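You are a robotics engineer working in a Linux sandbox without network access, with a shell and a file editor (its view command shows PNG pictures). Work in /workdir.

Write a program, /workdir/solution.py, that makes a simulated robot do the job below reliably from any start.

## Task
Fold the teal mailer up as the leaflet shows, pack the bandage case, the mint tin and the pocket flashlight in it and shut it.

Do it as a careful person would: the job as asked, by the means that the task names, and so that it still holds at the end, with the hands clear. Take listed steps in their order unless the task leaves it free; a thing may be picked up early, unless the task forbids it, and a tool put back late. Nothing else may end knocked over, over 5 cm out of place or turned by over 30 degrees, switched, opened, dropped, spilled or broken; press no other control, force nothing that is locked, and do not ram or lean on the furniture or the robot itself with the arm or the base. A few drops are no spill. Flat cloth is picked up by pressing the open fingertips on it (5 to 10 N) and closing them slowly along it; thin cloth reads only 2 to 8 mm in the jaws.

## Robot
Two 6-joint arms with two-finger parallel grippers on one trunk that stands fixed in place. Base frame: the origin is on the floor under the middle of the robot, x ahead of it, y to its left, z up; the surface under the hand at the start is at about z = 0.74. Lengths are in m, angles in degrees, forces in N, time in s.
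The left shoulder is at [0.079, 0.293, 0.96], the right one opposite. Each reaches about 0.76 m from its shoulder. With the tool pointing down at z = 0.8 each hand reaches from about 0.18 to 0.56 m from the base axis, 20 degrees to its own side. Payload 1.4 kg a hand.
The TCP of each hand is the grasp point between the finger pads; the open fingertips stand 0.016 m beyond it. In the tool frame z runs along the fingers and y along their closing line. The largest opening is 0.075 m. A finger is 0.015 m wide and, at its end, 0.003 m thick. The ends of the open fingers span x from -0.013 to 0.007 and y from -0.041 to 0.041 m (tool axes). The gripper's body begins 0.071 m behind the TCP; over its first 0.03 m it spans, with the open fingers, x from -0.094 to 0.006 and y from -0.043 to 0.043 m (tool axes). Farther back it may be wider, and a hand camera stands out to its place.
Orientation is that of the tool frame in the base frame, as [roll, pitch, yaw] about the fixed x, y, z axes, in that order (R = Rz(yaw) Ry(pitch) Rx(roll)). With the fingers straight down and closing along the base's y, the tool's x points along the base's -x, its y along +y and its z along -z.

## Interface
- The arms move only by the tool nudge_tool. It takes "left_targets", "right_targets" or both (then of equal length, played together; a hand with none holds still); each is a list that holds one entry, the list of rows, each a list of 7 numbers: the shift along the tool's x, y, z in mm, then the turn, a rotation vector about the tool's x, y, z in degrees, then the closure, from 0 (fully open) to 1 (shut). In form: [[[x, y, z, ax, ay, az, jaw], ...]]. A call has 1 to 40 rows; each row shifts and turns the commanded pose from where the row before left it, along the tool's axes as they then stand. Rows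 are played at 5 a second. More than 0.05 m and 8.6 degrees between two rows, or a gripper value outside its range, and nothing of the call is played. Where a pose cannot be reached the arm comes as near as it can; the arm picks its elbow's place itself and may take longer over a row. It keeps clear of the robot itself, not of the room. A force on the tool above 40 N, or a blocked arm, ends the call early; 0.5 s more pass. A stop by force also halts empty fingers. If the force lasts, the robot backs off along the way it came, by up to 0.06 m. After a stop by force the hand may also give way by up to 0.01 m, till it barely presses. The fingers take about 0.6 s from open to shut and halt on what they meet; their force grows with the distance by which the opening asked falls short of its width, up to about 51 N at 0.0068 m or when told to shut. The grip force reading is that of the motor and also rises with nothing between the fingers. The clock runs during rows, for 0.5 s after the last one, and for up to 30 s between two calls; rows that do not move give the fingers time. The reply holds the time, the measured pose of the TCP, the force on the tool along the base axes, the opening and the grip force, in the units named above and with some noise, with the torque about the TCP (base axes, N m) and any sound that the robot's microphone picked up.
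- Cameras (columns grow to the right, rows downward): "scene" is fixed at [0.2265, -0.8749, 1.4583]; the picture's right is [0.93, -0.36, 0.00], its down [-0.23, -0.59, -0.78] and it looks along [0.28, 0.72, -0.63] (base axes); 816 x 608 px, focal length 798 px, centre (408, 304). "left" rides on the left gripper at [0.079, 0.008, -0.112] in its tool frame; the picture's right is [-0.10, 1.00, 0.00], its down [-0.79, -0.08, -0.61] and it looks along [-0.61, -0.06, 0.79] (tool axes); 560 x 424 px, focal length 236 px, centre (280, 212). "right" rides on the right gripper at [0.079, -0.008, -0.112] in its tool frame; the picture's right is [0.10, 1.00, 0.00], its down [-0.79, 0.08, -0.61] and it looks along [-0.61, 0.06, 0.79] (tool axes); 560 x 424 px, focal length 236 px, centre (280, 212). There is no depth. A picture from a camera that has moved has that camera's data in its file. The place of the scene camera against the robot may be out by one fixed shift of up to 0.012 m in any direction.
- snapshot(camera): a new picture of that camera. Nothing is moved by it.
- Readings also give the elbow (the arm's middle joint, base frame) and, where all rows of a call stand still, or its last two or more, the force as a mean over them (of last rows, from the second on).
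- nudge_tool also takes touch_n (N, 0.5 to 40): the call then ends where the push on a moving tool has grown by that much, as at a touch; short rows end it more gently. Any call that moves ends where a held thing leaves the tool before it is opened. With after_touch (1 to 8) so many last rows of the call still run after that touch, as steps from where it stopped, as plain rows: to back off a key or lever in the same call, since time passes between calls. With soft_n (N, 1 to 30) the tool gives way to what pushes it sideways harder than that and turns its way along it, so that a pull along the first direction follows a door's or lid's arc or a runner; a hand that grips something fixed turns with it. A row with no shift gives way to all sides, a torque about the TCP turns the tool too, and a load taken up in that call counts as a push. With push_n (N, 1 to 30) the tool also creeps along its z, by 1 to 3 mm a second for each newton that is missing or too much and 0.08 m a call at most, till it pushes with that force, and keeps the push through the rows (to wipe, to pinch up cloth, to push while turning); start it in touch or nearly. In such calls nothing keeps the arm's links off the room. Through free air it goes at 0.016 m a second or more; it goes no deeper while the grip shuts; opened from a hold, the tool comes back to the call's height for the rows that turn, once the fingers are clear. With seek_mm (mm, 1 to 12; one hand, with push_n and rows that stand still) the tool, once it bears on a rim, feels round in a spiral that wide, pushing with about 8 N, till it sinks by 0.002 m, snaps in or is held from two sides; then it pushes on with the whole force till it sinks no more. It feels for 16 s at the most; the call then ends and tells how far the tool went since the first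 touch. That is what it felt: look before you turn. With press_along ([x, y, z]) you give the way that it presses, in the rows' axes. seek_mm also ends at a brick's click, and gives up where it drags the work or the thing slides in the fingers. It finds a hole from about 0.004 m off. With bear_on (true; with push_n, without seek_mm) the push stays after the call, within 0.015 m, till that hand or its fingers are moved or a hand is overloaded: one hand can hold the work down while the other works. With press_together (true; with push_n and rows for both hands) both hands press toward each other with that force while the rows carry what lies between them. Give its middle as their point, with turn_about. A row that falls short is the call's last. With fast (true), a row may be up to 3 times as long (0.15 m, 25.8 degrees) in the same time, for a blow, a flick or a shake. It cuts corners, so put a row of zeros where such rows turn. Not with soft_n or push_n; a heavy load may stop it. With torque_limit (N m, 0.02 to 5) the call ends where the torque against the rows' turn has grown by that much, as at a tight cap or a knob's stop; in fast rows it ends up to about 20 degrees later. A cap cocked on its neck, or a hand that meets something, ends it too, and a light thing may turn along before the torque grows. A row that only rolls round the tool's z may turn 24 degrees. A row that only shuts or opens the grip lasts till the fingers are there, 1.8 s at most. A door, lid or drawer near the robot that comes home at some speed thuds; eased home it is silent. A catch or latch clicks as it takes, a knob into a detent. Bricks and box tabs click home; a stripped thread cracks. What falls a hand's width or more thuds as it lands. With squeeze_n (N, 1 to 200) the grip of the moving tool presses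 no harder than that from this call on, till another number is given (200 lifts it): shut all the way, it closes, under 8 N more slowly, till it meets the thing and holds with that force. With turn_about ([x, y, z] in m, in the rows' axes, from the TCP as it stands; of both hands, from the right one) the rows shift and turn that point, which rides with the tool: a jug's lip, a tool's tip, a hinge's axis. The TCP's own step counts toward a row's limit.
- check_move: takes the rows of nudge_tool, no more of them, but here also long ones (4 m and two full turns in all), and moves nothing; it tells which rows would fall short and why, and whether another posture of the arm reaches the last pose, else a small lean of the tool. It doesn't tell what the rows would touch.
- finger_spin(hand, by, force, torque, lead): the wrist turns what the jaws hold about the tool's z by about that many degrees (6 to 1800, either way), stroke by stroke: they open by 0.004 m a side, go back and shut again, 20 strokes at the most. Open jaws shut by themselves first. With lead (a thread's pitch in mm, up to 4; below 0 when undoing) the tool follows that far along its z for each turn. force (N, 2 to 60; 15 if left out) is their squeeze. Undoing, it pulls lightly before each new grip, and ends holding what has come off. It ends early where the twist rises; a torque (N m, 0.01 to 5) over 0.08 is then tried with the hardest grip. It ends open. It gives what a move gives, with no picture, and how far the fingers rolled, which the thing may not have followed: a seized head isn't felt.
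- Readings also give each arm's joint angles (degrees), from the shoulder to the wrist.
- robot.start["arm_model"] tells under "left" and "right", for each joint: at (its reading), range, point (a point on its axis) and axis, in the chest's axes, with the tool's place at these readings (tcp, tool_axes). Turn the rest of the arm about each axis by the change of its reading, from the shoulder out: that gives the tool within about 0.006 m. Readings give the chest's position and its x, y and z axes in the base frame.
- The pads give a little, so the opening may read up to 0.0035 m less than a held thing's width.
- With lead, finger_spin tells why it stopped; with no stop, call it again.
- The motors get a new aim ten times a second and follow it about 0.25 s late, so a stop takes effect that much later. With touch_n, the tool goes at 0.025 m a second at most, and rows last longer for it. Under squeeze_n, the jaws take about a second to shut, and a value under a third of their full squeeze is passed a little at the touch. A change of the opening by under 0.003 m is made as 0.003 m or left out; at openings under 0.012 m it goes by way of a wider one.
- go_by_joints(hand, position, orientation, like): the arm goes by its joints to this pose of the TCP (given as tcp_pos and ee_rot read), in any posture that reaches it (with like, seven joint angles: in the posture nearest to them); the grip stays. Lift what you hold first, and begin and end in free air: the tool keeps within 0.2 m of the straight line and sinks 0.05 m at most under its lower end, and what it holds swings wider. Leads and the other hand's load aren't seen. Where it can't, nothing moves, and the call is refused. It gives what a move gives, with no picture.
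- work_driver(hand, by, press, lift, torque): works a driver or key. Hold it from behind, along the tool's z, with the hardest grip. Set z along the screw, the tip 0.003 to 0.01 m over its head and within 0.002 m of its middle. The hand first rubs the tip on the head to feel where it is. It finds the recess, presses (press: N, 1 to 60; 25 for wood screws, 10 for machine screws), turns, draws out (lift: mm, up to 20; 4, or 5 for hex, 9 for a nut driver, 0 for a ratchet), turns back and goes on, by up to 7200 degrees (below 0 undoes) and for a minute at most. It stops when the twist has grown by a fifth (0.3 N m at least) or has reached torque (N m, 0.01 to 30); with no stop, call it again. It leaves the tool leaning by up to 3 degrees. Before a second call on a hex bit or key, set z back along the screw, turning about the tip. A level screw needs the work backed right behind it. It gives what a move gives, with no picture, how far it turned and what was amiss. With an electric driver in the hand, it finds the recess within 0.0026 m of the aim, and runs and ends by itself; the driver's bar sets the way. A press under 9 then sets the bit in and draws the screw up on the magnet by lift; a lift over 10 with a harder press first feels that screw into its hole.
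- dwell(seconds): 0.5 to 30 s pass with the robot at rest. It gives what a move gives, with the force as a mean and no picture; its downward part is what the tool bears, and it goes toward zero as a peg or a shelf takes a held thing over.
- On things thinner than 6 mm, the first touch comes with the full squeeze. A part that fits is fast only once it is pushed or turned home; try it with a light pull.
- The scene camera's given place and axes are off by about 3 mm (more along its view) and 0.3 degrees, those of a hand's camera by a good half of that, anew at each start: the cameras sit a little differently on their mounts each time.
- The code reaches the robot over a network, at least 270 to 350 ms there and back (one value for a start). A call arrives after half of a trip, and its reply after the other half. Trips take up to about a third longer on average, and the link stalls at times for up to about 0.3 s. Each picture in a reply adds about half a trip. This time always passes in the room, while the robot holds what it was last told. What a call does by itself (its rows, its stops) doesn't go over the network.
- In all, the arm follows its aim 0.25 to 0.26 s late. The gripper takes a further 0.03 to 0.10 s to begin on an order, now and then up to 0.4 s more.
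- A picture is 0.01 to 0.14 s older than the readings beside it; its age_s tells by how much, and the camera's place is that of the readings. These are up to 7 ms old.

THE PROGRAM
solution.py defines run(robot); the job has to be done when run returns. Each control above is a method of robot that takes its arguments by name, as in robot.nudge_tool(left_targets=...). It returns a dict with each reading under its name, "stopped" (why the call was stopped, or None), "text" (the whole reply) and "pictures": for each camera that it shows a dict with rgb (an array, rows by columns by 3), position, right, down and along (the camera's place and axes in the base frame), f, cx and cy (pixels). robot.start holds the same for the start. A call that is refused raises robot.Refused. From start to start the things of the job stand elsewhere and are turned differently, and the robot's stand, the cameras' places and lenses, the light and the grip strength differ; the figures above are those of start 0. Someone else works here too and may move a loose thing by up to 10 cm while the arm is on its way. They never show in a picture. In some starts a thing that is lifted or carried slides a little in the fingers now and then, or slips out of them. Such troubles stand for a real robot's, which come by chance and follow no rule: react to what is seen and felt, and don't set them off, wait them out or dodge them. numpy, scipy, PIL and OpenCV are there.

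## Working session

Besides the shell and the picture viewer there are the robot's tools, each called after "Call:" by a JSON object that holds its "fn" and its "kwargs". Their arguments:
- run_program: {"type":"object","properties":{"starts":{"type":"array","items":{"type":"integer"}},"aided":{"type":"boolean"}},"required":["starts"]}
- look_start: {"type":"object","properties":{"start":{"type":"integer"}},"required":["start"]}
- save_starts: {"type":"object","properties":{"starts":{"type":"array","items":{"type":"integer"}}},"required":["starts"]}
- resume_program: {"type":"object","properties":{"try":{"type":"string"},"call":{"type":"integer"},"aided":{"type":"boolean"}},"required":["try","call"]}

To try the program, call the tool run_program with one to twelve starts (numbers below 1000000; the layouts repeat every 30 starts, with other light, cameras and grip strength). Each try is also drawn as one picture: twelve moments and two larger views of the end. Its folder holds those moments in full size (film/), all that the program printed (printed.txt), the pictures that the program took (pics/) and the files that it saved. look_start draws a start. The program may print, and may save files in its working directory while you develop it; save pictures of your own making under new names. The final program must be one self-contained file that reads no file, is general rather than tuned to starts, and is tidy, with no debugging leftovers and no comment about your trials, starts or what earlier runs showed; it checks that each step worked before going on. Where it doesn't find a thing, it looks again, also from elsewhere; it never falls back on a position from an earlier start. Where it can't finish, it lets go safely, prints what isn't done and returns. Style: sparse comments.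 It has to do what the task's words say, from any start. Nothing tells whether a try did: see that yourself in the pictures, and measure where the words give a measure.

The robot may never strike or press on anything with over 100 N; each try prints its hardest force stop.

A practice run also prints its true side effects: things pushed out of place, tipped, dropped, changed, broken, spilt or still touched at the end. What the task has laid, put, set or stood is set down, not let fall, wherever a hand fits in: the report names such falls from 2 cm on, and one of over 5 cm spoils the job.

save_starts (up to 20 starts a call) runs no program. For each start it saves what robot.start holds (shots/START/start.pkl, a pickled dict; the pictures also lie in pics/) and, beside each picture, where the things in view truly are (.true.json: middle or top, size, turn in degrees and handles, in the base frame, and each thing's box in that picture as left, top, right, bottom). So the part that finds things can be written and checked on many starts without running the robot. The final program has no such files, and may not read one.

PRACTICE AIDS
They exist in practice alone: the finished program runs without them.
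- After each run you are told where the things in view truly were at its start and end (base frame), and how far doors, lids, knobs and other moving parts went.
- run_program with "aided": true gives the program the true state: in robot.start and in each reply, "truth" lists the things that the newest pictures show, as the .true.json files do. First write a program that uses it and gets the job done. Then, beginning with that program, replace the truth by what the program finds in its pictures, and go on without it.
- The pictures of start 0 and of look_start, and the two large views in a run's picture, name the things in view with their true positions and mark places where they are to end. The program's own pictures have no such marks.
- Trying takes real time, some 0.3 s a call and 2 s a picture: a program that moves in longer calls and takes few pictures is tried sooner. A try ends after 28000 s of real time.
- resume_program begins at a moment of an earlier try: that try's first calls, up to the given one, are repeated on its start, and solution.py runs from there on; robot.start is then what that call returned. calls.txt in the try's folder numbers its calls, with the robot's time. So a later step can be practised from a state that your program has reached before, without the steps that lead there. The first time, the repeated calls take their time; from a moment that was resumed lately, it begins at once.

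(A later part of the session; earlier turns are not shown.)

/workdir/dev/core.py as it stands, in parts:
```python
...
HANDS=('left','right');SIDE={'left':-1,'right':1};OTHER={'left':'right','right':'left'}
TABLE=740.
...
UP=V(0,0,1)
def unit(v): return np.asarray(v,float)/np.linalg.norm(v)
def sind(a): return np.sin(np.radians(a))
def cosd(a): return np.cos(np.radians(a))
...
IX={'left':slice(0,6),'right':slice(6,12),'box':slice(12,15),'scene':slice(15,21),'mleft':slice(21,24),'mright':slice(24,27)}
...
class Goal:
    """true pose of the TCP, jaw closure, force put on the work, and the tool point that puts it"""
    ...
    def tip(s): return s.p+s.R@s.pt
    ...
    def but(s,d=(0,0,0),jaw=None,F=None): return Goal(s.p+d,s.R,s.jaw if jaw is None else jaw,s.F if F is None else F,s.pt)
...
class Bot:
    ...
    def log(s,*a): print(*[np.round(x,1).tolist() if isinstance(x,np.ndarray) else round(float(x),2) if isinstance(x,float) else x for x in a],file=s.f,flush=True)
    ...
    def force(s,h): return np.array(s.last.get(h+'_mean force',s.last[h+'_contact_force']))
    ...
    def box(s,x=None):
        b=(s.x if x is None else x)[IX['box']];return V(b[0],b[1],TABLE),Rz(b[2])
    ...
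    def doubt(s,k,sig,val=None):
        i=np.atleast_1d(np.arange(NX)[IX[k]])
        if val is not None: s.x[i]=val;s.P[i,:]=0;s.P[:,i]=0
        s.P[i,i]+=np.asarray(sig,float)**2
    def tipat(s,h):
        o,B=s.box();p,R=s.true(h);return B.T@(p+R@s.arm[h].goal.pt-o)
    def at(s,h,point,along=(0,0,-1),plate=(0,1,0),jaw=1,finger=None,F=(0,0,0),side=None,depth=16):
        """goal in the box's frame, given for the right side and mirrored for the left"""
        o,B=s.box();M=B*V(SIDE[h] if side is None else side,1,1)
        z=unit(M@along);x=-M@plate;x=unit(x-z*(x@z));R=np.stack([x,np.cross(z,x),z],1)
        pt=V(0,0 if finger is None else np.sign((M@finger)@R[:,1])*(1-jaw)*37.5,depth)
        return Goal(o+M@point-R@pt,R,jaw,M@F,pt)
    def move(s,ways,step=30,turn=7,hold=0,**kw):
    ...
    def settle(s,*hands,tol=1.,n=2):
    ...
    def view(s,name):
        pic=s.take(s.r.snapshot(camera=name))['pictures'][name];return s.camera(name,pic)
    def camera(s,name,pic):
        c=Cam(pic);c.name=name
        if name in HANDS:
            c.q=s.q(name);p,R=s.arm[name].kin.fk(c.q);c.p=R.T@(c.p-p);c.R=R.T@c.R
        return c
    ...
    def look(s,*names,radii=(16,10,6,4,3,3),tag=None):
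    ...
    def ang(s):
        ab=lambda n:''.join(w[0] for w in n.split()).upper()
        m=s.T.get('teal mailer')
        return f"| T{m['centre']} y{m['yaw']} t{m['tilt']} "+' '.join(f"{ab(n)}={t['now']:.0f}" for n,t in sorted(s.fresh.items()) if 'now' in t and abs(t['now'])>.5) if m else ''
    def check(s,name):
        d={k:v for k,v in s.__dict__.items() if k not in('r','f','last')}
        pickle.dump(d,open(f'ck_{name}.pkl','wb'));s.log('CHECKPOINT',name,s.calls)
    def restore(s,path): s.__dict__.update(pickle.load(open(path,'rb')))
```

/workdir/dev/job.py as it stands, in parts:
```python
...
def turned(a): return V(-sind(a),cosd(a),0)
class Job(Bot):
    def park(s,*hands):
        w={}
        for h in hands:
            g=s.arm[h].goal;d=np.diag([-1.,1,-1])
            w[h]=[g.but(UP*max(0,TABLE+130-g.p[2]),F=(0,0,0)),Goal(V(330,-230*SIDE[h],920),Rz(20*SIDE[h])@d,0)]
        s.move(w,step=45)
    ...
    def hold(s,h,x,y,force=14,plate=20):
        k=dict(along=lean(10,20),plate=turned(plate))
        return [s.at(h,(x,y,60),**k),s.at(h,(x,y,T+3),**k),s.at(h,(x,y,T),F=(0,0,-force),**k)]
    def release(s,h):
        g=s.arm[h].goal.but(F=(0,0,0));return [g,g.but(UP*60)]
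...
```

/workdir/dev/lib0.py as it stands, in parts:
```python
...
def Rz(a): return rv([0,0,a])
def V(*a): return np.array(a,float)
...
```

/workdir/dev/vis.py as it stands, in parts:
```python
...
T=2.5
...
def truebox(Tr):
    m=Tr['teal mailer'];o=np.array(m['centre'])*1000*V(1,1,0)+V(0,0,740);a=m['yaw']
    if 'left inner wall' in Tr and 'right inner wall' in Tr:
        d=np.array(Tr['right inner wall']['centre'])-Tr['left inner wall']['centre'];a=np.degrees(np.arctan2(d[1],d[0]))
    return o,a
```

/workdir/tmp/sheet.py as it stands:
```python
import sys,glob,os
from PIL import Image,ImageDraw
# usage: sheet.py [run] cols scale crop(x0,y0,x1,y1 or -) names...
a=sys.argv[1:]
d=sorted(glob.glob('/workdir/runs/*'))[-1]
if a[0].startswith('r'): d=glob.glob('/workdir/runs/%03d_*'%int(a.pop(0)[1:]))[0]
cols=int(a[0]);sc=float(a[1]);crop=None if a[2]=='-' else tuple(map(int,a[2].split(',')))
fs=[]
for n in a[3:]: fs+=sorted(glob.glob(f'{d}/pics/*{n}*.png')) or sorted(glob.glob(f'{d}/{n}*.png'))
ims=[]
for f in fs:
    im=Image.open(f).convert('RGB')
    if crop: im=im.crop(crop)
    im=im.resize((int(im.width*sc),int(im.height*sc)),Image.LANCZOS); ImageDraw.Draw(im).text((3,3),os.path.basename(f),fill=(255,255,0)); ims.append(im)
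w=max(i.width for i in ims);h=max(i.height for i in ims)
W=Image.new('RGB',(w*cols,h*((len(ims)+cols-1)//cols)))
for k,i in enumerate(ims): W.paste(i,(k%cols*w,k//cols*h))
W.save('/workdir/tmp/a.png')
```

```bash
cd /workdir; cat runs/017*/log.txt | cut -c1-170
```

```text
look start [(264, 322), (262, 319), (255, 320)] med 0.25 box [410.2, -28.7, -96.0] 
look drag [(139, 255), (251, 322)] med 0.23 box [396.8, -16.7, -95.7] 
| T[0.391, -0.016, 0.741] y-96.0 t0 
look drag [(141, 255), (252, 323)] med 0.23 box [388.7, -9.0, -95.1] 
| T[0.383, -0.008, 0.741] y-95.0 t0 
look drag [(142, 254), (256, 322)] med 0.25 box [385.4, -5.8, -94.9] 
| T[0.38, -0.005, 0.741] y-95.0 t0 
CHECKPOINT placed 23
look bear [(122, 181)] med 0.31 box [384.0, -4.4, -94.9] 
   hover r,z [63.1, 2.1] F [1.1, -3.0, 0.6] | T[0.38, -0.005, 0.742] y-95.0 t0 
   down r,z [61.1, -1.7] F [1.9, -3.7, 2.2] | T[0.38, -0.005, 0.742] y-95.0 t0 
   push r,z [55.1, -1.1] F [8.6, -2.9, 1.2] | T[0.38, -0.005, 0.742] y-95.0 t0 
   lift r,z [48.8, 26.6] F [5.7, -0.1, -0.9] | T[0.38, -0.005, 0.742] y-95.0 t0 RBE=28
   rest r,z [73.4, 77.9] F [-0.1, 0.6, -1.2] | T[0.38, -0.005, 0.742] y-95.0 t0 RBE=8
look fear [(51, 288)] med 0.22 box [382.7, -2.5, -95.1] bearR=10
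   hover r,z [62.3, 2.6] F [-0.5, 1.4, -0.3] | T[0.38, -0.005, 0.742] y-95.0 t0 
   down r,z [62.4, 0.5] F [-0.4, 1.5, 1.3] | T[0.38, -0.005, 0.742] y-95.0 t0 
   push r,z [30.1, 6.0] F [1.7, -1.5, 0.3] | T[0.38, -0.005, 0.742] y-95.0 t0 RBE=8
   lift r,z [23.0, 35.8] F [0.9, 0.4, -1.4] | T[0.38, -0.005, 0.742] y-95.0 t0 
   rest r,z [73.3, 81.4] F [0.1, -0.3, -1.5] | T[0.38, -0.005, 0.742] y-95.0 t0 
look inner [(113, 222)] med 0.22 box [381.9, -4.0, -95.1] fearR=10 bearR=7
   hover r,z [73.9, 3.2] F [0.5, -2.3, 0.2] | T[0.38, -0.005, 0.742] y-95.0 t0 RBE=8
   down r,z [73.1, -1.0] F [0.5, 0.3, 0.7] | T[0.38, -0.005, 0.742] y-95.0 t0 RBE=8
   push r,z [70.1, -1.4] F [8.4, -1.1, 2.5] | T[0.38, -0.005, 0.742] y-95.0 t0 RBE=8
   lift r,z [38.9, 38.8] F [-0.2, -0.1, -1.7] | T[0.38, -0.005, 0.742] y-95.0 t0 RBE=8 ROW=1
   rest r,z [82.0, 80.3] F [0.3, -0.3, -1.8] | T[0.38, -0.005, 0.742] y-95.0 t0 ROW=1
look bear [(121, 176)] med 0.25 box [385.4, -6.5, -95.5] fearR=10 bearR=7 innerR=5
   hover r,z [61.5, 1.0] F [0.4, 2.1, 0.1] | T[0.38, -0.005, 0.741] y-95.0 t0 RBE=8 ROW=1
   down r,z [61.5, -0.1] F [0.5, 2.4, 3.4] | T[0.38, -0.005, 0.741] y-95.0 t0 RBE=8 ROW=1
   push r,z [56.6, 0.2] F [-8.1, -2.9, 1.2] | T[0.38, -0.005, 0.741] y-95.0 t0 RBE=8 ROW=1
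   lift r,z [52.3, 23.5] F [-6.3, -0.2, 0.2] | T[0.38, -0.005, 0.741] y-95.0 t0 LBE=24 RBE=8 ROW=1
   rest r,z [76.0, 75.3] F [-0.7, -1.6, -1.0] | T[0.38, -0.005, 0.741] y-95.0 t0 LBE=6 RBE=8 ROW=1
look fear [(89, 290)] med 0.2 box [384.8, -6.3, -95.4] fearR=10 bearR=8 innerR=5 bearL=10
   hover r,z [61.2, 3.5] F [-0.8, -2.1, 0.0] | T[0.38, -0.005, 0.742] y-95.0 t0 RBE=8 ROW=1
   down r,z [59.8, -0.0] F [-0.1, 0.6, 1.0] | T[0.38, -0.005, 0.742] y-95.0 t0 RBE=8 ROW=1
   push r,z [57.5, -0.1] F [-7.1, -2.7, 0.0] | T[0.38, -0.005, 0.742] y-95.0 t0 RBE=8 ROW=1
   lift r,z [24.4, 32.5] F [0.4, 0.4, -1.1] | T[0.38, -0.005, 0.742] y-95.0 t0 RBE=8 ROW=1
   rest r,z [74.2, 81.1] F [0.2, 0.3, -2.1] | T[0.38, -0.005, 0.742] y-95.0 t0 RBE=8 ROW=1
look inner [(135, 229)] med 0.28 box [385.2, -5.9, -95.5] fearR=10 bearR=8 innerR=5 bearL=6
   hover r,z [74.3, 2.1] F [-0.3, -0.1, 0.5] | T[0.38, -0.005, 0.742] y-95.0 t0 LBE=6 ROW=1
   down r,z [73.0, -0.6] F [-0.1, -3.1, 1.2] | T[0.38, -0.005, 0.742] y-95.0 t0 LBE=6 ROW=1
   push r,z [70.3, -0.5] F [-8.0, 0.0, 1.1] | T[0.38, -0.005, 0.742] y-95.0 t0 LBE=6 ROW=1
   lift r,z [61.1, 38.2] F [-7.0, 0.2, 0.2] | T[0.38, -0.005, 0.742] y-95.0 t0 LBE=6 LIW=16 LWT=15 ROW=1
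   rest r,z [86.6, 81.5] F [0.2, 0.0, -0.6] | T[0.38, -0.005, 0.742] y-95.0 t0 LIW=1 RBE=8 ROW=1
look front [(53, 177)] med 0.18 box [385.4, -6.0, -95.3] fearR=10 bearR=8 innerR=5 bearL=6 innerL=5
   hover r,z [75.4, 1.7] F [-1.4, 0.7, -0.7] | T[0.38, -0.005, 0.741] y-95.0 t0 LBE=6 LIW=1 RBE=8
   down r,z [73.1, 0.7] F [-1.5, -0.2, 0.6] | T[0.38, -0.005, 0.741] y-95.0 t0 LBE=6 LIW=1 RBE=8
EXTRA left hand out of reach, approached as far as the arm can row 2 (row 2: the arm would meet the other arm; short by 0.005 m and 1.0 degrees)
STOP None
   push r,z [64.8, 1.0] F [2.3, -8.3, -0.6] | T[0.381, -0.005, 0.741] y-95.0 t0 LBE=6 LIW=1 RBE=8
EXTRA right hand out of reach, approached as far as the arm can row 2 (row 2: the arm would meet the other arm; short by 0.005 m and 0.0 degrees)
STOP None
   lift r,z [5.3, 30.4] F [1.1, -0.3, -1.4] | T[0.381, -0.005, 0.741] y-95.0 t0 FW=1 LBE=6 LIW=1 RBE=8
EXTRA left hand out of reach, approached as far as the arm can row 1 (row 1: the arm would meet the other arm; short by 0.013 m and 2.0 degrees)
EXTRA right hand out of reach, approached as far as the arm can row 1 (row 1: the arm would meet the other arm; short by 0.012 m and 2.0 degrees)
STOP None
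   rest r,z [4.4, 30.5] F [0.4, -0.9, -0.2] | T[0.381, -0.005, 0.741] y-95.0 t0 FW=1 LBE=6 LIW=1 RBE=8
look end [(256, 330)] med 0.21 box [377.5, -0.9, -95.0] bearR=8 bearL=6
| T[0.372, -0.001, 0.742] y-95.0 t0 FW=1 LBE=6 LIW=1 RBE=8
```

```bash
cd /workdir; cat > solution.py <<'EOF'
import sys; sys.path.insert(0,'/workdir/dev')
from job import *
def run(robot):
    s=Job(robot);o,a=truebox(s.T);s.x[IX['box']]=o[0],o[1],a
    s.look(*[s.camera(n,robot.start['pictures'][n]) for n in('scene','left','right')],radii=(30,20,12,8,5,3,3),tag='start')
    s.park(*HANDS)
    h,g='right','left'
    for name,hinge,L in(('right back ear',V(99.8,90,0),58.2),('right inner wall',V(181.1,-10,0),70)):
        out=V(1,0,0);s.move({g:s.hold(g,40,hinge[1]*.6,16)})
        def P(r,z,F=(0,0,0),tilt=12): return s.at(h,hinge+out*r+UP*z,unit(-UP*cosd(tilt)-out*sind(tilt)+V(0,.05,0)),turned(0),0,out,F)
        s.move({h:[P(L+6,70),P(L+6,12)]});s.look(h)
        for tilt in (5,12,22):
          for push in (2,4,8):
            s.move({h:[P(L+6,12,tilt=tilt),P(L+4,4,tilt=tilt)]});s.look(h,radii=(6,4,3));s.settle(h)
            s.move({h:[P(L+3,0,-UP*2,tilt),P(L,0,-UP*2-out*push,tilt)]},step=4,hold=1)
            if push==4: s.view(h)
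            txt=''
            for z in (None,0,3,6,9):
                if z is not None: s.move({h:[P(L,z,-out*push,tilt)]})
                d=s.tipat(h)-hinge;t=s.fresh.get(name,{}).get('now',99)+(s.fresh.get('right wall top',{}).get('now',99) if L==70 else 0)
                txt+=f' | r{d[0]:.1f} z{d[2]:.1f} F{(s.box()[1].T@s.force(h))[0]:.1f} a{t:.1f}'
            if push==4: s.view(h)
            s.log(name[6:12],tilt,push,txt)
            s.move({h:[P(L+8,12,tilt=tilt)]})
        s.move({h:[P(L+8,70)],g:s.release(g)})
EOF
```

```text
(no output)
```

Call:
{"fn": "run_program", "kwargs": {"starts": [30], "aided": true}}

```text
start 30: the program ran to its end; ended at 229 s after 201 calls; force stops 0; side effects: none; picture: runs/018_start30/film.png
truly, at the start (base frame, m): teal mailer middle [0.404, -0.029, 0.741], turned -96.0 degrees; bandage case middle [0.353, 0.296, 0.748], turned 60.0 degrees; teal mailer inside top [0.408, -0.029, 0.743], turned -96.0 degrees; mint tin middle [0.558, 0.266, 0.748], turned 144.0 degrees; pocket flashlight middle [0.424, -0.342, 0.748], turned -22.0 degrees; teal mailer left front ear middle [0.323, 0.108, 0.741], turned to -0.0 degrees (shut 90.0, open 0.0); teal mailer right front ear middle [0.295, -0.145, 0.741], turned to -0.0 degrees (shut 90.0, open 0.0); teal mailer front wall middle [0.308, -0.018, 0.741], turned to 0.0 degrees (shut 90.0, open 0.0); teal mailer right outer wall middle [0.389, -0.167, 0.741], turned to 0.0 degrees (shut 90.0, open 0.0); teal mailer left outer wall middle [0.42, 0.109, 0.741], turned to 0.0 degrees (shut 90.0, open 0.0); teal mailer left wall top middle [0.424, 0.148, 0.741], turned to 0.0 degrees (shut 90.0, open 0.0); teal mailer right wall top middle [0.385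, -0.206, 0.741], turned to 0.0 degrees (shut 90.0, open 0.0); teal mailer left inner wall middle [0.428, 0.186, 0.741], turned to 0.0 degrees (shut 90.0, open 0.0); teal mailer right inner wall middle [0.38, -0.244, 0.741], turned to 0.0 degrees (shut 90.0, open 0.0); teal mailer right back ear middle [0.485, -0.166, 0.741], turned to 0.0 degrees (shut 90.0, open 0.0); teal mailer back wall middle [0.501, -0.04, 0.741], turned to -0.0 degrees (shut 90.0, open 0.0)
truly, at the end (base frame, m): teal mailer middle [0.405, -0.028, 0.741], turned -96.0 degrees; bandage case middle [0.353, 0.296, 0.748], turned 60.0 degrees; teal mailer inside top [0.409, -0.029, 0.743], turned -96.0 degrees; mint tin middle [0.558, 0.266, 0.748], turned 144.0 degrees; pocket flashlight middle [0.424, -0.342, 0.748], turned -22.0 degrees; teal mailer right inner wall middle [0.381, -0.243, 0.743], turned to 1.0 degrees (shut 90.0, open 0.0); teal mailer right wall top middle [0.385, -0.205, 0.742], turned to 0.9 degrees (shut 90.0, open 0.0); teal mailer left outer wall middle [0.42, 0.11, 0.742], turned to 0.0 degrees (shut 90.0, open 0.0); teal mailer front wall middle [0.308, -0.018, 0.742], turned to 0.0 degrees (shut 90.0, open 0.0); teal mailer right outer wall middle [0.39, -0.167, 0.741], turned to -0.0 degrees (shut 90.0, open 0.0); teal mailer back wall middle [0.501, -0.039, 0.742], turned to 0.0 degrees (shut 90.0, open 0.0); teal mailer left front ear middle [0.323, 0.109, 0.742], turned to 0.0 degrees (shut 90.0, open 0.0); teal mailer left wall top middle [0.424, 0.148, 0.742], turned to -0.0 degrees (shut 90.0, open 0.0); teal mailer left back ear middle [0.514, 0.088, 0.742], turned to 0.0 degrees (shut 90.0, open 0.0); teal mailer right front ear middle [0.296, -0.145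, 0.742], turned to 0.0 degrees (shut 90.0, open 0.0); teal mailer right back ear middle [0.486, -0.166, 0.742], turned to 0.0 degrees (shut 90.0, open 0.0)
truly, parts that move: teal mailer left front ear turns from 90 (shut) to 0 (open) degrees: -0 at the start, -0 to -0 on the way, 0 at the end; teal mailer right front ear turns from 90 (shut) to 0 (open) degrees: -0 at the start, -0 to -0 on the way, 0 at the end; teal mailer front wall turns from 90 (shut) to 0 (open) degrees: 0 at the start, 0 to 0 on the way, 0 at the end; teal mailer right outer wall turns from 90 (shut) to 0 (open) degrees: 0 at the start, 0 to 3.3 on the way, -0 at the end; teal mailer left outer wall turns from 90 (shut) to 0 (open) degrees: 0 at the start, 0 to 0 on the way, 0 at the end; teal mailer left wall top turns from 90 (shut) to 0 (open) degrees: 0 at the start, 0 to 0 on the way, -0 at the end; teal mailer right wall top turns from 90 (shut) to 0 (open) degrees: 0 at the start, 0 to 2.4 on the way, 0.9 at the end; teal mailer left inner wall turns from 90 (shut) to 0 (open) degrees: 0 at the start, 0 to 0 on the way, -0 at the end
```

```bash
cd /workdir; cat runs/018*/log.txt | cut -c1-190; ls runs/018*/pics | grep png | tr '\n' ' '
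```

```text
look start [(264, 322), (262, 319), (255, 320)] med 0.25 box [410.2, -28.7, -96.0] 
back e 5 2  | r56.6 z1.7 F3.1 a0.0 | r47.7 z3.0 F-0.3 a0.0 | r47.1 z5.0 F-0.3 a0.0 | r45.4 z5.3 F-0.9 a0.0 | r45.6 z7.5 F0.5 a0.0
back e 5 4  | r56.7 z-1.1 F7.5 a0.0 | r56.8 z-0.7 F5.6 a0.0 | r56.6 z0.8 F2.8 a1.0 | r56.8 z2.7 F2.3 a2.6 | r56.8 z4.7 F2.9 a4.9
back e 5 8  | r55.1 z-0.8 F10.1 a0.6 | r55.1 z-0.0 F9.0 a1.2 | r55.0 z0.8 F7.8 a1.5 | r55.2 z2.2 F7.6 a2.9 | r55.0 z4.6 F8.1 a5.4
back e 12 2  | r56.7 z0.2 F3.3 a0.0 | r56.6 z1.6 F4.0 a1.0 | r56.7 z4.2 F3.0 a3.4 | r50.0 z10.1 F-0.9 a0.7 | r47.8 z13.3 F0.6 a0.7
back e 12 4  | r56.8 z-0.4 F5.8 a1.1 | r57.0 z0.1 F3.9 a1.2 | r57.0 z1.2 F3.5 a1.9 | r56.8 z3.3 F3.3 a4.1 | r56.5 z7.8 F2.1 a8.1
back e 12 8  | r55.4 z-0.7 F9.8 a0.0 | r55.3 z0.3 F10.0 a0.6 | r55.3 z3.1 F7.8 a3.1 | r55.2 z3.7 F8.9 a3.5 | r55.2 z7.1 F7.3 a6.9
back e 22 2  | r56.9 z-0.4 F3.3 a0.0 | r56.7 z0.1 F2.5 a0.0 | r56.9 z1.2 F2.1 a0.7 | r56.7 z4.8 F1.0 a4.1 | r54.8 z7.5 F0.7 a0.7
back e 22 4  | r57.1 z-0.2 F4.5 a0.3 | r57.1 z-0.0 F4.4 a0.3 | r57.1 z1.5 F4.9 a1.3 | r56.8 z5.3 F3.7 a4.8 | r56.8 z5.3 F3.5 a5.1
back e 22 8  | r55.8 z0.6 F7.7 a0.5 | r55.7 z0.6 F7.9 a0.5 | r55.8 z1.4 F7.0 a0.9 | r55.5 z4.7 F7.0 a4.1 | r55.3 z9.4 F5.4 a9.0
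inner  5 2  | r71.6 z-0.6 F3.3 a-0.0 | r70.9 z-0.6 F1.9 a-0.0 | r69.7 z0.5 F2.0 a-0.0 | r69.7 z4.5 F1.7 a0.5 | r69.8 z7.6 F0.9 a1.6
inner  5 4  | r68.8 z-1.3 F4.5 a1.8 | r68.9 z-1.2 F6.1 a1.8 | r69.0 z0.8 F4.7 a1.8 | r68.9 z5.6 F5.0 a1.9 | r68.8 z9.1 F3.4 a3.3
inner  5 8  | r71.0 z-0.7 F9.2 a-0.0 | r71.0 z-0.3 F9.5 a-0.0 | r70.8 z2.8 F7.3 a-0.0 | r70.9 z6.1 F7.7 a1.0 | r70.4 z10.2 F7.4 a4.2
inner  12 2  | r70.3 z-0.9 F2.5 a-0.0 | r69.3 z-0.1 F2.5 a-0.0 | r69.2 z2.0 F1.8 a-0.0 | r69.2 z6.7 F0.7 a1.2 | r69.1 z10.2 F1.2 a2.2
inner  12 4  | r71.6 z-0.7 F4.0 a1.7 | r71.5 z-0.7 F4.9 a1.6 | r71.6 z0.3 F4.5 a1.6 | r71.3 z3.8 F4.7 a1.6 | r71.4 z7.3 F4.5 a2.4
inner  12 8  | r67.4 z-0.4 F8.0 a2.3 | r67.4 z-0.4 F9.9 a2.3 | r67.1 z0.2 F8.4 a2.3 | r66.8 z3.9 F8.9 a2.4 | r66.8 z7.7 F8.6 a4.5
inner  22 2  | r68.2 z1.2 F3.0 a2.1 | r68.2 z1.2 F2.9 a2.1 | r68.6 z4.5 F2.2 a2.1 | r68.2 z7.9 F2.9 a2.2 | r68.0 z10.2 F0.9 a2.7
inner  22 4  | r72.1 z-0.2 F4.8 a2.2 | r68.6 z0.1 F3.9 a2.1 | r68.6 z0.7 F4.7 a2.1 | r68.7 z4.5 F2.6 a2.1 | r68.4 z8.1 F2.9 a2.5
inner  22 8  | r67.7 z-0.1 F8.9 a1.8 | r67.6 z0.0 F8.6 a1.8 | r67.8 z4.8 F7.0 a1.8 | r67.7 z6.8 F7.8 a2.5 | r67.5 z8.9 F7.7 a4.3
000_left.png 000_right.png 000_scene.png 005_right.png 007_right.png 019_right.png 024_right.png 030_right.png 034_right.png 046_right.png 058_right.png 062_right.png 068_right.png 072_right.png 084_right.png 096_right.png 100_right.png 106_right.png 110_right.png 124_right.png 127_right.png 138_right.png 143_right.png 148_right.png 152_right.png 163_right.png 174_right.png 179_right.png 184_right.png 188_right.png 199_right.png 210_right.png 214_right.png 220_right.png 223_right.png 
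```

```bash
cd /workdir; ls runs | tail -3; python3 tmp/sheet.py r18 4 4 180,140,280,210 024_r 030_r 062_r 068_r 100_r 106_r 174_r 179_r
```

```text
016_start30
017_start30
018_start30
```

View /workdir/tmp/a.png

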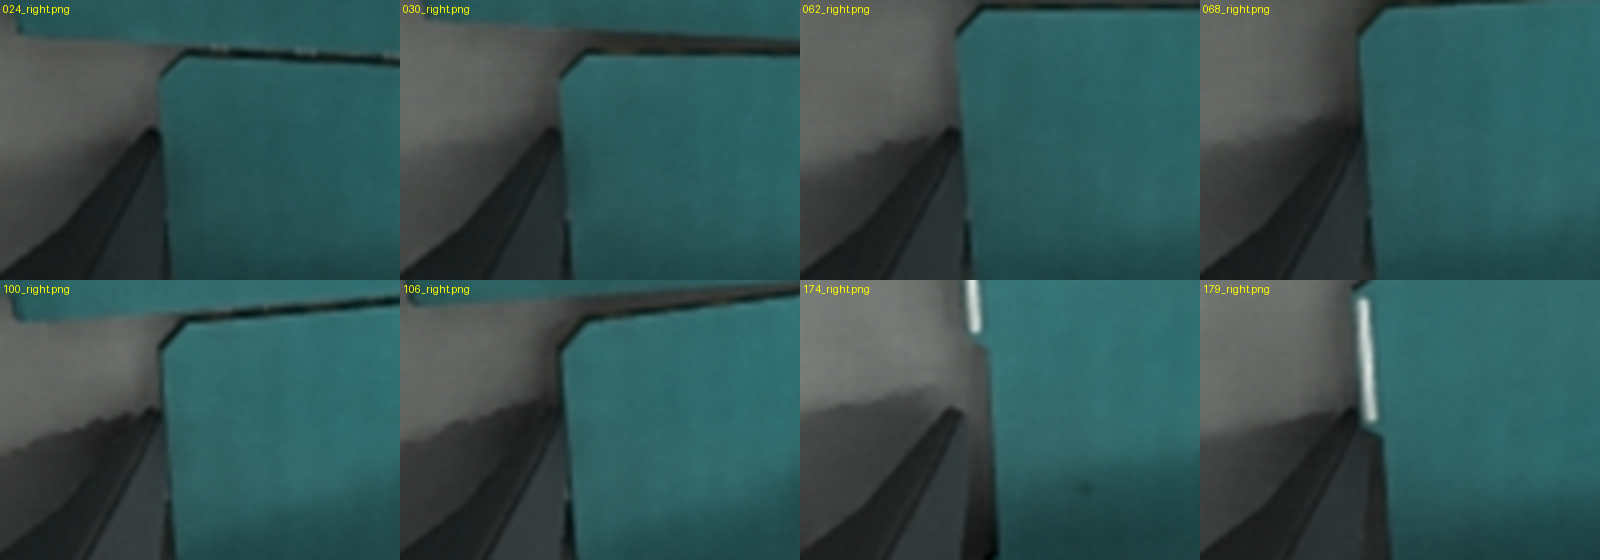

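```bash
cd /workdir
cat > dev/job.py <<'EOF'
from core import *
def lean(fwd=0,inward=0):
    """finger direction: tipped away from the robot and toward the box's middle"""
    return unit([-np.tan(np.radians(inward)),np.tan(np.radians(fwd)),-1])
def turned(a): return V(-sind(a),cosd(a),0)
DOWN=np.diag([-1.,1,-1])
class Job(Bot):
    def park(s,*hands):
        w={}
        for h in hands:
            g=s.arm[h].goal
            w[h]=[g.but(UP*max(0,TABLE+130-g.p[2]),F=(0,0,0)),Goal(V(330,230*-SIDE[h],920),Rz(20*SIDE[h])@DOWN,0)]
        s.move(w,step=45)
    def drag(s,target):
        for i in range(3):
            b=s.x[IX['box']].copy();d=target-b
            if np.abs(d[:2]).max()<8 and abs(d[2])<3: return
            def P(h,z,F=(0,0,0)): return s.at(h,(140,0,z),lean(0,10),turned(20),F=F)
            s.move({h:[P(h,80),P(h,20)] for h in HANDS},step=45)
            s.move({h:[P(h,T),P(h,T,-5*UP)] for h in HANDS},step=10)
            w={h:[] for h in HANDS}
            for u in np.linspace(0,1,6):
                s.x[IX['box']]=b+d*u
                for h in HANDS: w[h].append(P(h,T,-5*UP))
            for h in HANDS:
                v=np.gradient([g.tip() for g in w[h]],axis=0)
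                w[h]=[g.but(F=g.F+3.3*e/(np.linalg.norm(e)+.5)) for g,e in zip(w[h],v)]
            s.move(w,step=15,turn=4);s.log([s.tipat(h).round(1).tolist() for h in HANDS],[s.force(h).tolist() for h in HANDS])
            s.move({h:[P(h,T),P(h,20),P(h,70)] for h in HANDS},step=20)
            s.doubt('box',(8,8,3));s.look(*HANDS,radii=(30,20,12,8,5,3,3),tag='drag');s.log(s.ang())
    def hold(s,h,x,y,force=18,plate=20,fwd=5,inward=25):
        k=dict(along=lean(fwd,inward),plate=turned(plate))
        return [s.at(h,(x,y,90),**k),s.at(h,(x,y,T+10),**k),s.at(h,(x,y,T),**k),s.at(h,(x,y,T),F=(0,0,-force),**k)]
    def release(s,h,up=90):
        g=s.arm[h].goal.but(F=(0,0,0));return [g,g.but(UP*up)]
    def lift(s,h,hinge,out,L,plate,skew=(0,0,0),top=50,name=''):
        hinge,out=V(*hinge,0),V(*out,0);g=OTHER[h];push=6;mirror=V(SIDE[h],1,1)
        al=unit(-UP-out*.2+V(*skew))
        def P(r,z,F=(0,0,0)): return s.at(h,hinge+out*r+UP*z,al,plate,0,out,F)
        def A(a,f): e=out*cosd(a)+UP*sind(a);return P(L*cosd(a),L*sind(a)+.3,-e*f)
        def where(t): d=s.tipat(h)*mirror-hinge;s.log('  ',t,'r,z,side',V(d@out,d[2],np.cross(d,out)[2]),'F',s.box()[1].T@s.force(h),s.ang());return np.hypot(d@out,d[2])
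        held=s.arm[g].goal;braced=held.but(F=held.F+s.box()[1]@(out*mirror)*push*.5)
        s.move({h:[P(L+8,80)]},step=45)
        for attempt in range(4):
            s.move({h:[P(L+6,12)]});s.look(h,tag=name)
            s.move({h:[P(L+4,4)]});s.settle(h)
            s.move({h:[P(L+3,0),P(L+3,0,-UP*3),P(L+3,0,-UP*3),P(L,0,-UP*3-out*push)],g:[held]*3+[braced]},step=4,hold=2)
            ok=where('push')>L-8
            if ok:
                s.move({h:[P(L,0,-UP*1.5-out*push)]+[A(a,push) for a in (0,2,4,6,9,12,16,21,27,34,42,top)]},step=50);ok=where('lift')>L-8
            a=s.arm[h].goal
            s.move({h:[a.but(F=(0,0,0)),P(L+12,L*sind(top)*ok+10)],g:[held]});s.doubt('box',(1.5,1.5,.7))
            if ok: return True
    def sweep(s,h,hinge,out,L,a0,plate,skew=(0,0,0),press=6):
        hinge,out=V(*hinge,0),V(*out,0);r=L-17
        def P(r,z,t,F=(0,0,0)): return s.at(h,hinge+out*r+UP*z,unit(-UP-out*t+V(*skew)),plate,1,None,F)
        def E(a,f=1.5): return P(L*cosd(a)+5-4,max(4,L*sind(a)-16),.3,f*(UP*cosd(a)*0-out))
        def A(a,f=2): return P(r*cosd(a)+3*sind(a),r*sind(a)+T-5*cosd(a)*(a>90),.3*min(1,(180-a)/90),f*(UP*cosd(a)-out*sind(a)))
        w=[P(L+12,L*sind(a0)+10,.3),P(L+12,max(4,L*sind(a0)-16),.3)]+[E(a) for a in np.arange(a0,75,12)]+[A(a) for a in (90,105,120,135,150,165,178)]
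        s.move({h:w+[A(180,press)]},step=20,hold=2);s.log('  flat',s.tipat(h),s.ang())
        s.move({h:[A(a,0) for a in (170,155,135,115,95,80)]+[P(25,L+35,.3)]},step=25);s.doubt('box',(1.5,1.5,.7));s.log('  free',s.ang())
    def front(s):
        s.move({'left':s.hold('left',55,25,20,plate=70,inward=30)})
        k=dict(plate=turned(90),skew=(-.45,0,0))
        s.lift('right',(50,-61.5),(0,-1),70.5,name='front',**k)
        s.sweep('right',(60,-61.5),(0,-1),70.5,22,press=8,**k);s.doubt('front',5,90)
        s.move({'left':s.release('left')})
    def back_ear(s,h):
        g=OTHER[h];n='bear'+h[0].upper()
        s.move({g:s.hold(g,50,40)})
        k=dict(plate=turned(0),skew=(0,.1,0))
        s.lift(h,(99.8,90),(1,0),58.2,name=n,**k)
        s.sweep(h,(99.8,95),(1,0),58.2,22,**k);s.doubt(n,5,92)
        s.move({g:s.release(g)})
EOF
cat > solution.py <<'EOF'
import sys; sys.path.insert(0,'/workdir/dev')
from job import *
def run(robot):
    s=Job(robot);o,a=truebox(s.T);s.x[IX['box']]=o[0],o[1],a
    s.look(*[s.camera(n,robot.start['pictures'][n]) for n in('scene','left','right')],radii=(30,20,12,8,5,3,3),tag='start')
    s.drag(V(385,0,-90));s.check('placed')
    s.back_ear('right');s.back_ear('left');s.check('bears')
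    s.front();s.park(*HANDS);s.look('scene',*HANDS,tag='end');s.log(s.ang());s.check('front')
EOF
```

```text
(no output)
```

Call:
{"fn": "run_program", "kwargs": {"starts": [30], "aided": true}}

```text
start 30: the program ran to its end; ended at 145 s after 77 calls; force stops 0; side effects: none; picture: runs/019_start30/film.png
truly, at the start (base frame, m): teal mailer middle [0.404, -0.029, 0.741], turned -96.0 degrees; bandage case middle [0.353, 0.296, 0.748], turned 60.0 degrees; teal mailer inside top [0.408, -0.029, 0.743], turned -96.0 degrees; mint tin middle [0.558, 0.266, 0.748], turned 144.0 degrees; pocket flashlight middle [0.424, -0.342, 0.748], turned -22.0 degrees; teal mailer left front ear middle [0.323, 0.108, 0.741], turned to -0.0 degrees (shut 90.0, open 0.0); teal mailer right front ear middle [0.295, -0.145, 0.741], turned to -0.0 degrees (shut 90.0, open 0.0); teal mailer front wall middle [0.308, -0.018, 0.741], turned to 0.0 degrees (shut 90.0, open 0.0); teal mailer right outer wall middle [0.389, -0.167, 0.741], turned to 0.0 degrees (shut 90.0, open 0.0); teal mailer left outer wall middle [0.42, 0.109, 0.741], turned to 0.0 degrees (shut 90.0, open 0.0); teal mailer left wall top middle [0.424, 0.148, 0.741], turned to 0.0 degrees (shut 90.0, open 0.0); teal mailer right wall top middle [0.385, -0.206, 0.741], turned to 0.0 degrees (shut 90.0, open 0.0); teal mailer left inner wall middle [0.428, 0.186, 0.741], turned to 0.0 degrees (shut 90.0, open 0.0); teal mailer right inner wall middle [0.38, -0.244, 0.741], turned to 0.0 degrees (shut 90.0, open 0.0); teal mailer right back ear middle [0.485, -0.166, 0.741], turned to 0.0 degrees (shut 90.0, open 0.0); teal mailer back wall middle [0.501, -0.04, 0.741], turned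 to -0.0 degrees (shut 90.0, open 0.0)
truly, at the end (base frame, m): teal mailer middle [0.389, -0.004, 0.741], turned -84.0 degrees; bandage case middle [0.346, 0.302, 0.748], turned 48.0 degrees; teal mailer inside top [0.393, -0.004, 0.743], turned -84.0 degrees; mint tin middle [0.558, 0.266, 0.748], turned 144.0 degrees; pocket flashlight middle [0.424, -0.342, 0.748], turned -22.0 degrees; teal mailer left inner wall middle [0.368, 0.211, 0.742], turned to 0.0 degrees (shut 90.0, open 0.0); teal mailer right inner wall middle [0.409, -0.219, 0.742], turned to -0.0 degrees (shut 90.0, open 0.0); teal mailer right front ear middle [0.306, -0.14, 0.742], turned to 0.0 degrees (shut 90.0, open 0.0); teal mailer left wall top middle [0.371, 0.173, 0.742], turned to 0.1 degrees (shut 90.0, open 0.0); teal mailer right wall top middle [0.406, -0.181, 0.742], turned to 0.0 degrees (shut 90.0, open 0.0); teal mailer right outer wall middle [0.402, -0.143, 0.741], turned to -0.0 degrees (shut 90.0, open 0.0); teal mailer left outer wall middle [0.375, 0.134, 0.742], turned to 0.0 degrees (shut 90.0, open 0.0); teal mailer left front ear middle [0.281, 0.113, 0.742], turned to 0.0 degrees (shut 90.0, open 0.0); teal mailer left back ear middle [0.474, 0.102, 0.769], turned to 94.4 degrees (shut 90.0, open 0.0); teal mailer right back ear middle [0.493, -0.093, 0.769], turned to 94.0 degrees (shut 90.0, open 0.0); teal mailer front wall middle [0.292, -0.014, 0.742], turned to 0.0 degrees (shut 90.0, open 0.0)
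truly, parts that move: teal mailer left front ear turns from 90 (shut) to 0 (open) degrees: -0 at the start, -0 to -0 on the way, 0 at the end; teal mailer right front ear turns from 90 (shut) to 0 (open) degrees: -0 at the start, -0 to -0 on the way, 0 at the end; teal mailer front wall turns from 90 (shut) to 0 (open) degrees: 0 at the start, 0 to 0.2 on the way, 0 at the end; teal mailer right outer wall turns from 90 (shut) to 0 (open) degrees: 0 at the start, 0 to 0 on the way, -0 at the end; teal mailer left outer wall turns from 90 (shut) to 0 (open) degrees: 0 at the start, 0 to 0 on the way, 0 at the end; teal mailer left wall top turns from 90 (shut) to 0 (open) degrees: 0 at the start, 0 to 0.1 on the way, 0.1 at the end; teal mailer right wall top turns from 90 (shut) to 0 (open) degrees: 0 at the start, 0 to 0.1 on the way, 0 at the end; teal mailer left inner wall turns from 90 (shut) to 0 (open) degrees: 0 at the start, 0 to 0 on the way, 0 at the end
```

```bash
cd /workdir; cat runs/019*/log.txt | cut -c1-190
```

```text
look start [(264, 322), (262, 319), (255, 320)] med 0.25 box [410.2, -28.7, -96.0] 
[[-140.3, 2.4, 4.8], [133.2, -6.5, 0.1]] [[5.4, -3.7, 5.5], [0.6, -1.3, 3.1]]
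look drag [(206, 316), (226, 312)] med 0.3 box [392.9, -9.5, -92.2] 
| T[0.385, -0.008, 0.742] y-92.0 t0 
[[-143.3, -5.3, 1.3], [137.4, -6.0, -0.5]] [[3.1, -2.1, 3.7], [-2.2, -3.1, 3.2]]
look drag [(209, 313), (206, 312)] med 0.26 box [385.8, -0.1, -90.5] 
| T[0.378, 0.001, 0.742] y-91.0 t0 
CHECKPOINT placed 12
look bearR [(125, 177)] med 0.24 box [383.8, 0.0, -90.7] 
   push r,z,side [54.9, -1.0, 1.4] F [6.6, -0.3, 3.3] | T[0.378, 0.001, 0.741] y-91.0 t0 
   lift r,z,side [42.0, 37.8, 1.2] F [4.9, -0.7, 1.3] | T[0.378, 0.001, 0.741] y-91.0 t0 RBE=42
  flat [57.1, 94.7, 7.7] | T[0.378, 0.001, 0.741] y-91.0 t0 RBE=172
  free | T[0.378, 0.001, 0.741] y-91.0 t0 RBE=94
look bearL [(125, 179)] med 0.21 box [385.0, -0.9, -90.7] bearR=91
   push r,z,side [55.6, 0.3, -2.2] F [-6.5, -2.9, 4.4] | T[0.378, 0.001, 0.741] y-91.0 t0 RBE=94
   lift r,z,side [46.8, 32.3, -2.2] F [-4.6, 0.9, 0.6] | T[0.378, 0.001, 0.741] y-91.0 t0 LBE=33 RBE=94
  flat [-57.5, 93.5, 9.2] | T[0.378, 0.001, 0.741] y-91.0 t0 LBE=172 RBE=94
  free | T[0.378, 0.001, 0.741] y-91.0 t0 LBE=94 RBE=94
CHECKPOINT bears 38
look front [(107, 179)] med 0.16 box [385.2, -0.4, -90.9] bearR=91 bearL=90
   push r,z,side [65.8, -2.9, -2.4] F [1.8, -7.8, 2.2] | T[0.378, 0.001, 0.741] y-91.0 t0 LBE=94 RBE=94
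   lift r,z,side [26.1, 52.4, -2.4] F [0.3, -0.5, 0.0] | T[0.38, -0.001, 0.741] y-89.0 t0 LBE=94 RBE=94
look front [(109, 181)] med 0.18 box [386.9, -0.9, -89.5] bearR=91 bearL=89
   push r,z,side [65.9, -2.6, -3.9] F [0.4, -5.4, 0.6] | T[0.38, -0.001, 0.741] y-89.0 t0 LBE=94 RBE=94
   lift r,z,side [27.5, 51.2, -3.8] F [1.4, -2.1, 0.3] | T[0.383, -0.002, 0.741] y-88.0 t0 LBE=94 RBE=94
look front [(108, 177)] med 0.24 box [388.4, -1.8, -88.0] bearR=91 bearL=89
   push r,z,side [66.0, -1.1, -1.6] F [1.2, -7.0, 1.8] | T[0.383, -0.002, 0.741] y-88.0 t0 LBE=94 RBE=94
   lift r,z,side [25.6, 52.7, -2.7] F [0.6, -2.4, -0.8] | T[0.385, -0.003, 0.741] y-86.0 t0 LBE=94 RBE=94
look front [(107, 178)] med 0.22 box [390.1, -2.6, -86.4] bearR=91 bearL=89
   push r,z,side [65.6, -2.5, -2.7] F [1.1, -6.9, 1.4] | T[0.386, -0.003, 0.741] y-86.0 t0 LBE=94 RBE=94
   lift r,z,side [25.4, 53.0, -4.3] F [1.2, 0.3, -1.3] | T[0.389, -0.004, 0.741] y-84.0 t0 LBE=94 RBE=94
EXTRA right hand out of reach, approached as far as the arm can row 4 (row 4: the arm would meet the robot's body; short by 0.005 m and 0.0 degrees)
STOP None
  flat [62.1, -144.0, 27.4] | T[0.389, -0.004, 0.741] y-84.0 t0 LBE=94 RBE=94
  free | T[0.389, -0.004, 0.741] y-84.0 t0 LBE=94 RBE=94
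look end [(212, 383), (195, 383), (202, 365)] med 0.21 box [393.9, -4.3, -84.5] front=92 bearR=91 bearL=89
| T[0.389, -0.004, 0.741] y-84.0 t0 LBE=94 RBE=94
CHECKPOINT front 77
```

```bash
cd /workdir; cat > solution.py <<'EOF'
import sys; sys.path.insert(0,'/workdir/dev')
from job import *
def run(robot):
    s=Job(robot);s.restore('/workdir/runs/019_start30/ck_bears.pkl')
    s.move({'left':s.hold('left',55,25,20,plate=70,inward=30)});s.log('hold',s.tipat('left'),s.force('left'))
    h='right';hinge=V(50,-61.5,0);out=V(0,-1,0);L=70.5
    def P(r,z,F=(0,0,0)): return s.at(h,hinge+out*r+UP*z,unit(-UP-out*.2+V(-.45,0,0)),turned(90),0,out,F)
    s.move({h:[P(L+8,80),P(L+6,12)]},step=45);s.look(h,tag='f')
    s.move({h:[P(L+4,4),P(L+4,0,-UP*3)]});s.look(h,tag='f');s.log(s.tipat(h),s.force(h))
    s.move({h:[P(L,0,-UP*3-out*5)]},hold=2);s.look(h,tag='f');s.log(s.tipat(h),s.force(h))
    for z in (0,2,4,6,9,12,16):
        s.move({h:[P(L,z,-out*5)]},hold=2);s.look(h,tag='f');s.log(z,s.tipat(h),s.force(h),s.force('left'),s.fresh['front wall']['now'],s.ang())
    s.look('scene','left',tag='s')
EOF
```

```text
(no output)
```

Call:
{"fn": "resume_program", "kwargs": {"try": "019_start30", "call": 38, "aided": true}}

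```text
start 30: the program ran to its end; ended at 104 s after 23 calls; force stops 0; side effects: welcome box is still touched; welcome box front is still touched; picture: runs/020_start30/film.png
truly, at the start (base frame, m): teal mailer middle [0.404, -0.029, 0.741], turned -96.0 degrees; bandage case middle [0.353, 0.296, 0.748], turned 60.0 degrees; teal mailer inside top [0.408, -0.029, 0.743], turned -96.0 degrees; mint tin middle [0.558, 0.266, 0.748], turned 144.0 degrees; pocket flashlight middle [0.424, -0.342, 0.748], turned -22.0 degrees; teal mailer left front ear middle [0.323, 0.108, 0.741], turned to -0.0 degrees (shut 90.0, open 0.0); teal mailer right front ear middle [0.295, -0.145, 0.741], turned to -0.0 degrees (shut 90.0, open 0.0); teal mailer front wall middle [0.308, -0.018, 0.741], turned to 0.0 degrees (shut 90.0, open 0.0); teal mailer right outer wall middle [0.389, -0.167, 0.741], turned to 0.0 degrees (shut 90.0, open 0.0); teal mailer left outer wall middle [0.42, 0.109, 0.741], turned to 0.0 degrees (shut 90.0, open 0.0); teal mailer left wall top middle [0.424, 0.148, 0.741], turned to 0.0 degrees (shut 90.0, open 0.0); teal mailer right wall top middle [0.385, -0.206, 0.741], turned to 0.0 degrees (shut 90.0, open 0.0); teal mailer left inner wall middle [0.428, 0.186, 0.741], turned to 0.0 degrees (shut 90.0, open 0.0); teal mailer right inner wall middle [0.38, -0.244, 0.741], turned to 0.0 degrees (shut 90.0, open 0.0); teal mailer right back ear middle [0.485, -0.166, 0.741], turned to 0.0 degrees (shut 90.0, open 0.0); teal mailer back wall middle [0.501, -0.04, 0.741], turned to -0.0 degrees (shut 90.0, open 0.0)
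truly, at the end (base frame, m): teal mailer middle [0.378, 0.001, 0.741], turned -90.0 degrees; bandage case middle [0.346, 0.302, 0.748], turned 48.0 degrees; teal mailer inside top [0.382, 0.001, 0.743], turned -90.0 degrees; mint tin middle [0.558, 0.266, 0.748], turned 144.0 degrees; pocket flashlight middle [0.424, -0.342, 0.748], turned -22.0 degrees; teal mailer right front ear middle [0.283, -0.126, 0.749], turned to 0.0 degrees (shut 90.0, open 0.0); teal mailer front wall middle [0.283, 0.001, 0.749], turned to 12.5 degrees (shut 90.0, open 0.0); teal mailer left outer wall middle [0.38, 0.14, 0.742], turned to 0.0 degrees (shut 90.0, open 0.0); teal mailer left back ear middle [0.475, 0.098, 0.769], turned to 94.4 degrees (shut 90.0, open 0.0); teal mailer back wall middle [0.476, 0.0, 0.741], turned to 0.0 degrees (shut 90.0, open 0.0); teal mailer left wall top middle [0.38, 0.178, 0.742], turned to 0.1 degrees (shut 90.0, open 0.0); teal mailer right outer wall middle [0.377, -0.138, 0.742], turned to -0.0 degrees (shut 90.0, open 0.0); teal mailer left front ear middle [0.285, 0.129, 0.749], turned to 0.0 degrees (shut 90.0, open 0.0); teal mailer right wall top middle [0.377, -0.177, 0.742], turned to 0.0 degrees (shut 90.0, open 0.0); teal mailer left inner wall middle [0.38, 0.217, 0.742], turned to 0.0 degrees (shut 90.0, open 0.0); teal mailer right back ear middle [0.473, -0.098, 0.769], turned to 94.0 degrees (shut 90.0, open 0.0)
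truly, parts that move: teal mailer left front ear turns from 90 (shut) to 0 (open) degrees: -0 at the start, -0 to -0 on the way, 0 at the end; teal mailer right front ear turns from 90 (shut) to 0 (open) degrees: -0 at the start, -0 to -0 on the way, 0 at the end; teal mailer front wall turns from 90 (shut) to 0 (open) degrees: 0 at the start, 0 to 12.5 on the way, 12.5 at the end; teal mailer right outer wall turns from 90 (shut) to 0 (open) degrees: 0 at the start, 0 to 0 on the way, -0 at the end; teal mailer left outer wall turns from 90 (shut) to 0 (open) degrees: 0 at the start, 0 to 0 on the way, 0 at the end; teal mailer left wall top turns from 90 (shut) to 0 (open) degrees: 0 at the start, 0 to 0.1 on the way, 0.1 at the end; teal mailer right wall top turns from 90 (shut) to 0 (open) degrees: 0 at the start, 0 to 0.1 on the way, 0 at the end; teal mailer left inner wall turns from 90 (shut) to 0 (open) degrees: 0 at the start, 0 to 0 on the way, 0 at the end
```

```bash
cd /workdir; d=$(ls -d runs/*|tail -1); echo $d; cat $d/log.txt | cut -c1-190; ls $d; head -3 $d/calls.txt;  tail -3 $d/calls.txt; python3 tmp/sheet.py 3 1 0,0,560,424 v042 v046 v050 v054 v058 v062
```

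```text
runs/020_start30
hold [-58.7, 20.2, 1.2] [-0.5, 0.9, 25.1]
look f [(109, 180)] med 0.17 box [385.4, -0.5, -90.8] bearR=91 bearL=89
look f [(111, 187)] med 0.23 box [385.8, 0.3, -90.9] bearR=91 bearL=89
[58.8, -140.6, -5.1] [-0.4, 0.5, 1.2]
look f [(119, 194)] med 0.33 box [385.1, -0.5, -91.0] bearR=91 bearL=89
[57.3, -129.3, -4.0] [-6.0, -1.9, 1.2]
look f [(121, 191)] med 0.29 box [385.1, -0.6, -91.0] bearR=91 bearL=89
0 [57.3, -129.5, -2.9] [-5.7, -1.9, -0.2] [-0.2, 0.7, 23.7] 0.6 | T[0.378, 0.001, 0.741] y-91.0 t0 FW=1 LBE=94 RBE=94
look f [(116, 191)] med 0.35 box [385.0, -0.8, -91.0] bearR=91 bearL=89
2 [57.3, -129.0, -0.4] [-4.2, -0.8, -3.0] [0.0, 0.6, 24.4] 2.9 | T[0.378, 0.001, 0.741] y-91.0 t0 FW=3 LBE=94 RBE=94
look f [(114, 191)] med 0.4 box [384.9, -1.0, -91.0] bearR=91 bearL=89
4 [57.3, -129.0, 0.8] [-3.9, 0.1, -2.6] [-0.2, 0.8, 23.8] 4.2 | T[0.378, 0.001, 0.741] y-91.0 t0 FW=4 LBE=94 RBE=94
look f [(106, 192)] med 0.48 box [384.8, -1.3, -91.0] bearR=91 bearL=88
6 [57.2, -128.6, 2.7] [-3.9, -0.8, -3.4] [-0.3, 1.0, 24.0] 6.0 | T[0.378, 0.001, 0.741] y-91.0 t0 FW=6 LBE=94 RBE=94
look f [(97, 194)] med 0.52 box [384.7, -1.6, -91.0] bearR=91 bearL=88
9 [56.6, -127.6, 5.3] [-3.7, -0.5, -3.8] [-0.6, 0.7, 23.7] 8.2 | T[0.378, 0.001, 0.741] y-91.0 t0 FW=8 LBE=94 RBE=94
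look f [(96, 195)] med 0.56 box [384.5, -2.0, -91.0] bearR=91 bearL=88
12 [56.8, -126.9, 7.9] [-3.5, -0.8, -4.2] [0.0, 0.9, 23.3] 10.5 | T[0.378, 0.001, 0.741] y-91.0 t0 FW=10 LBE=94 RBE=94
look f [(91, 199)] med 0.45 box [384.4, -2.2, -91.0] bearR=91 bearL=88
16 [56.2, -127.0, 11.2] [-3.4, -0.8, -4.3] [-0.2, 0.7, 23.3] 12.4 | T[0.378, 0.001, 0.741] y-90.0 t0 FW=12 LBE=94 RBE=94
look s [(260, 347), (90, 222)] med 0.23 box [385.5, 1.2, -90.5] bearR=91 bearL=88
calls.txt
film
film.png
log.txt
pics
printed.txt
solution.py
v041_f.png
v043_f.png
v045_f.png
v047_f.png
v049_f.png
v051_f.png
v053_f.png
v055_f.png
v057_f.png
v059_f.png
v061_s.png
1 2.4 s nudge_tool
2 4.0 s nudge_tool
3 6.1 s nudge_tool
59 102.9 s snapshot
60 103.6 s snapshot
61 104.2 s snapshotTraceback (most recent call last):
  File "/workdir/tmp/sheet.py", line 15, in <module>
    w=max(i.width for i in ims);h=max(i.height for i in ims)
ValueError: max() iterable argument is empty
```

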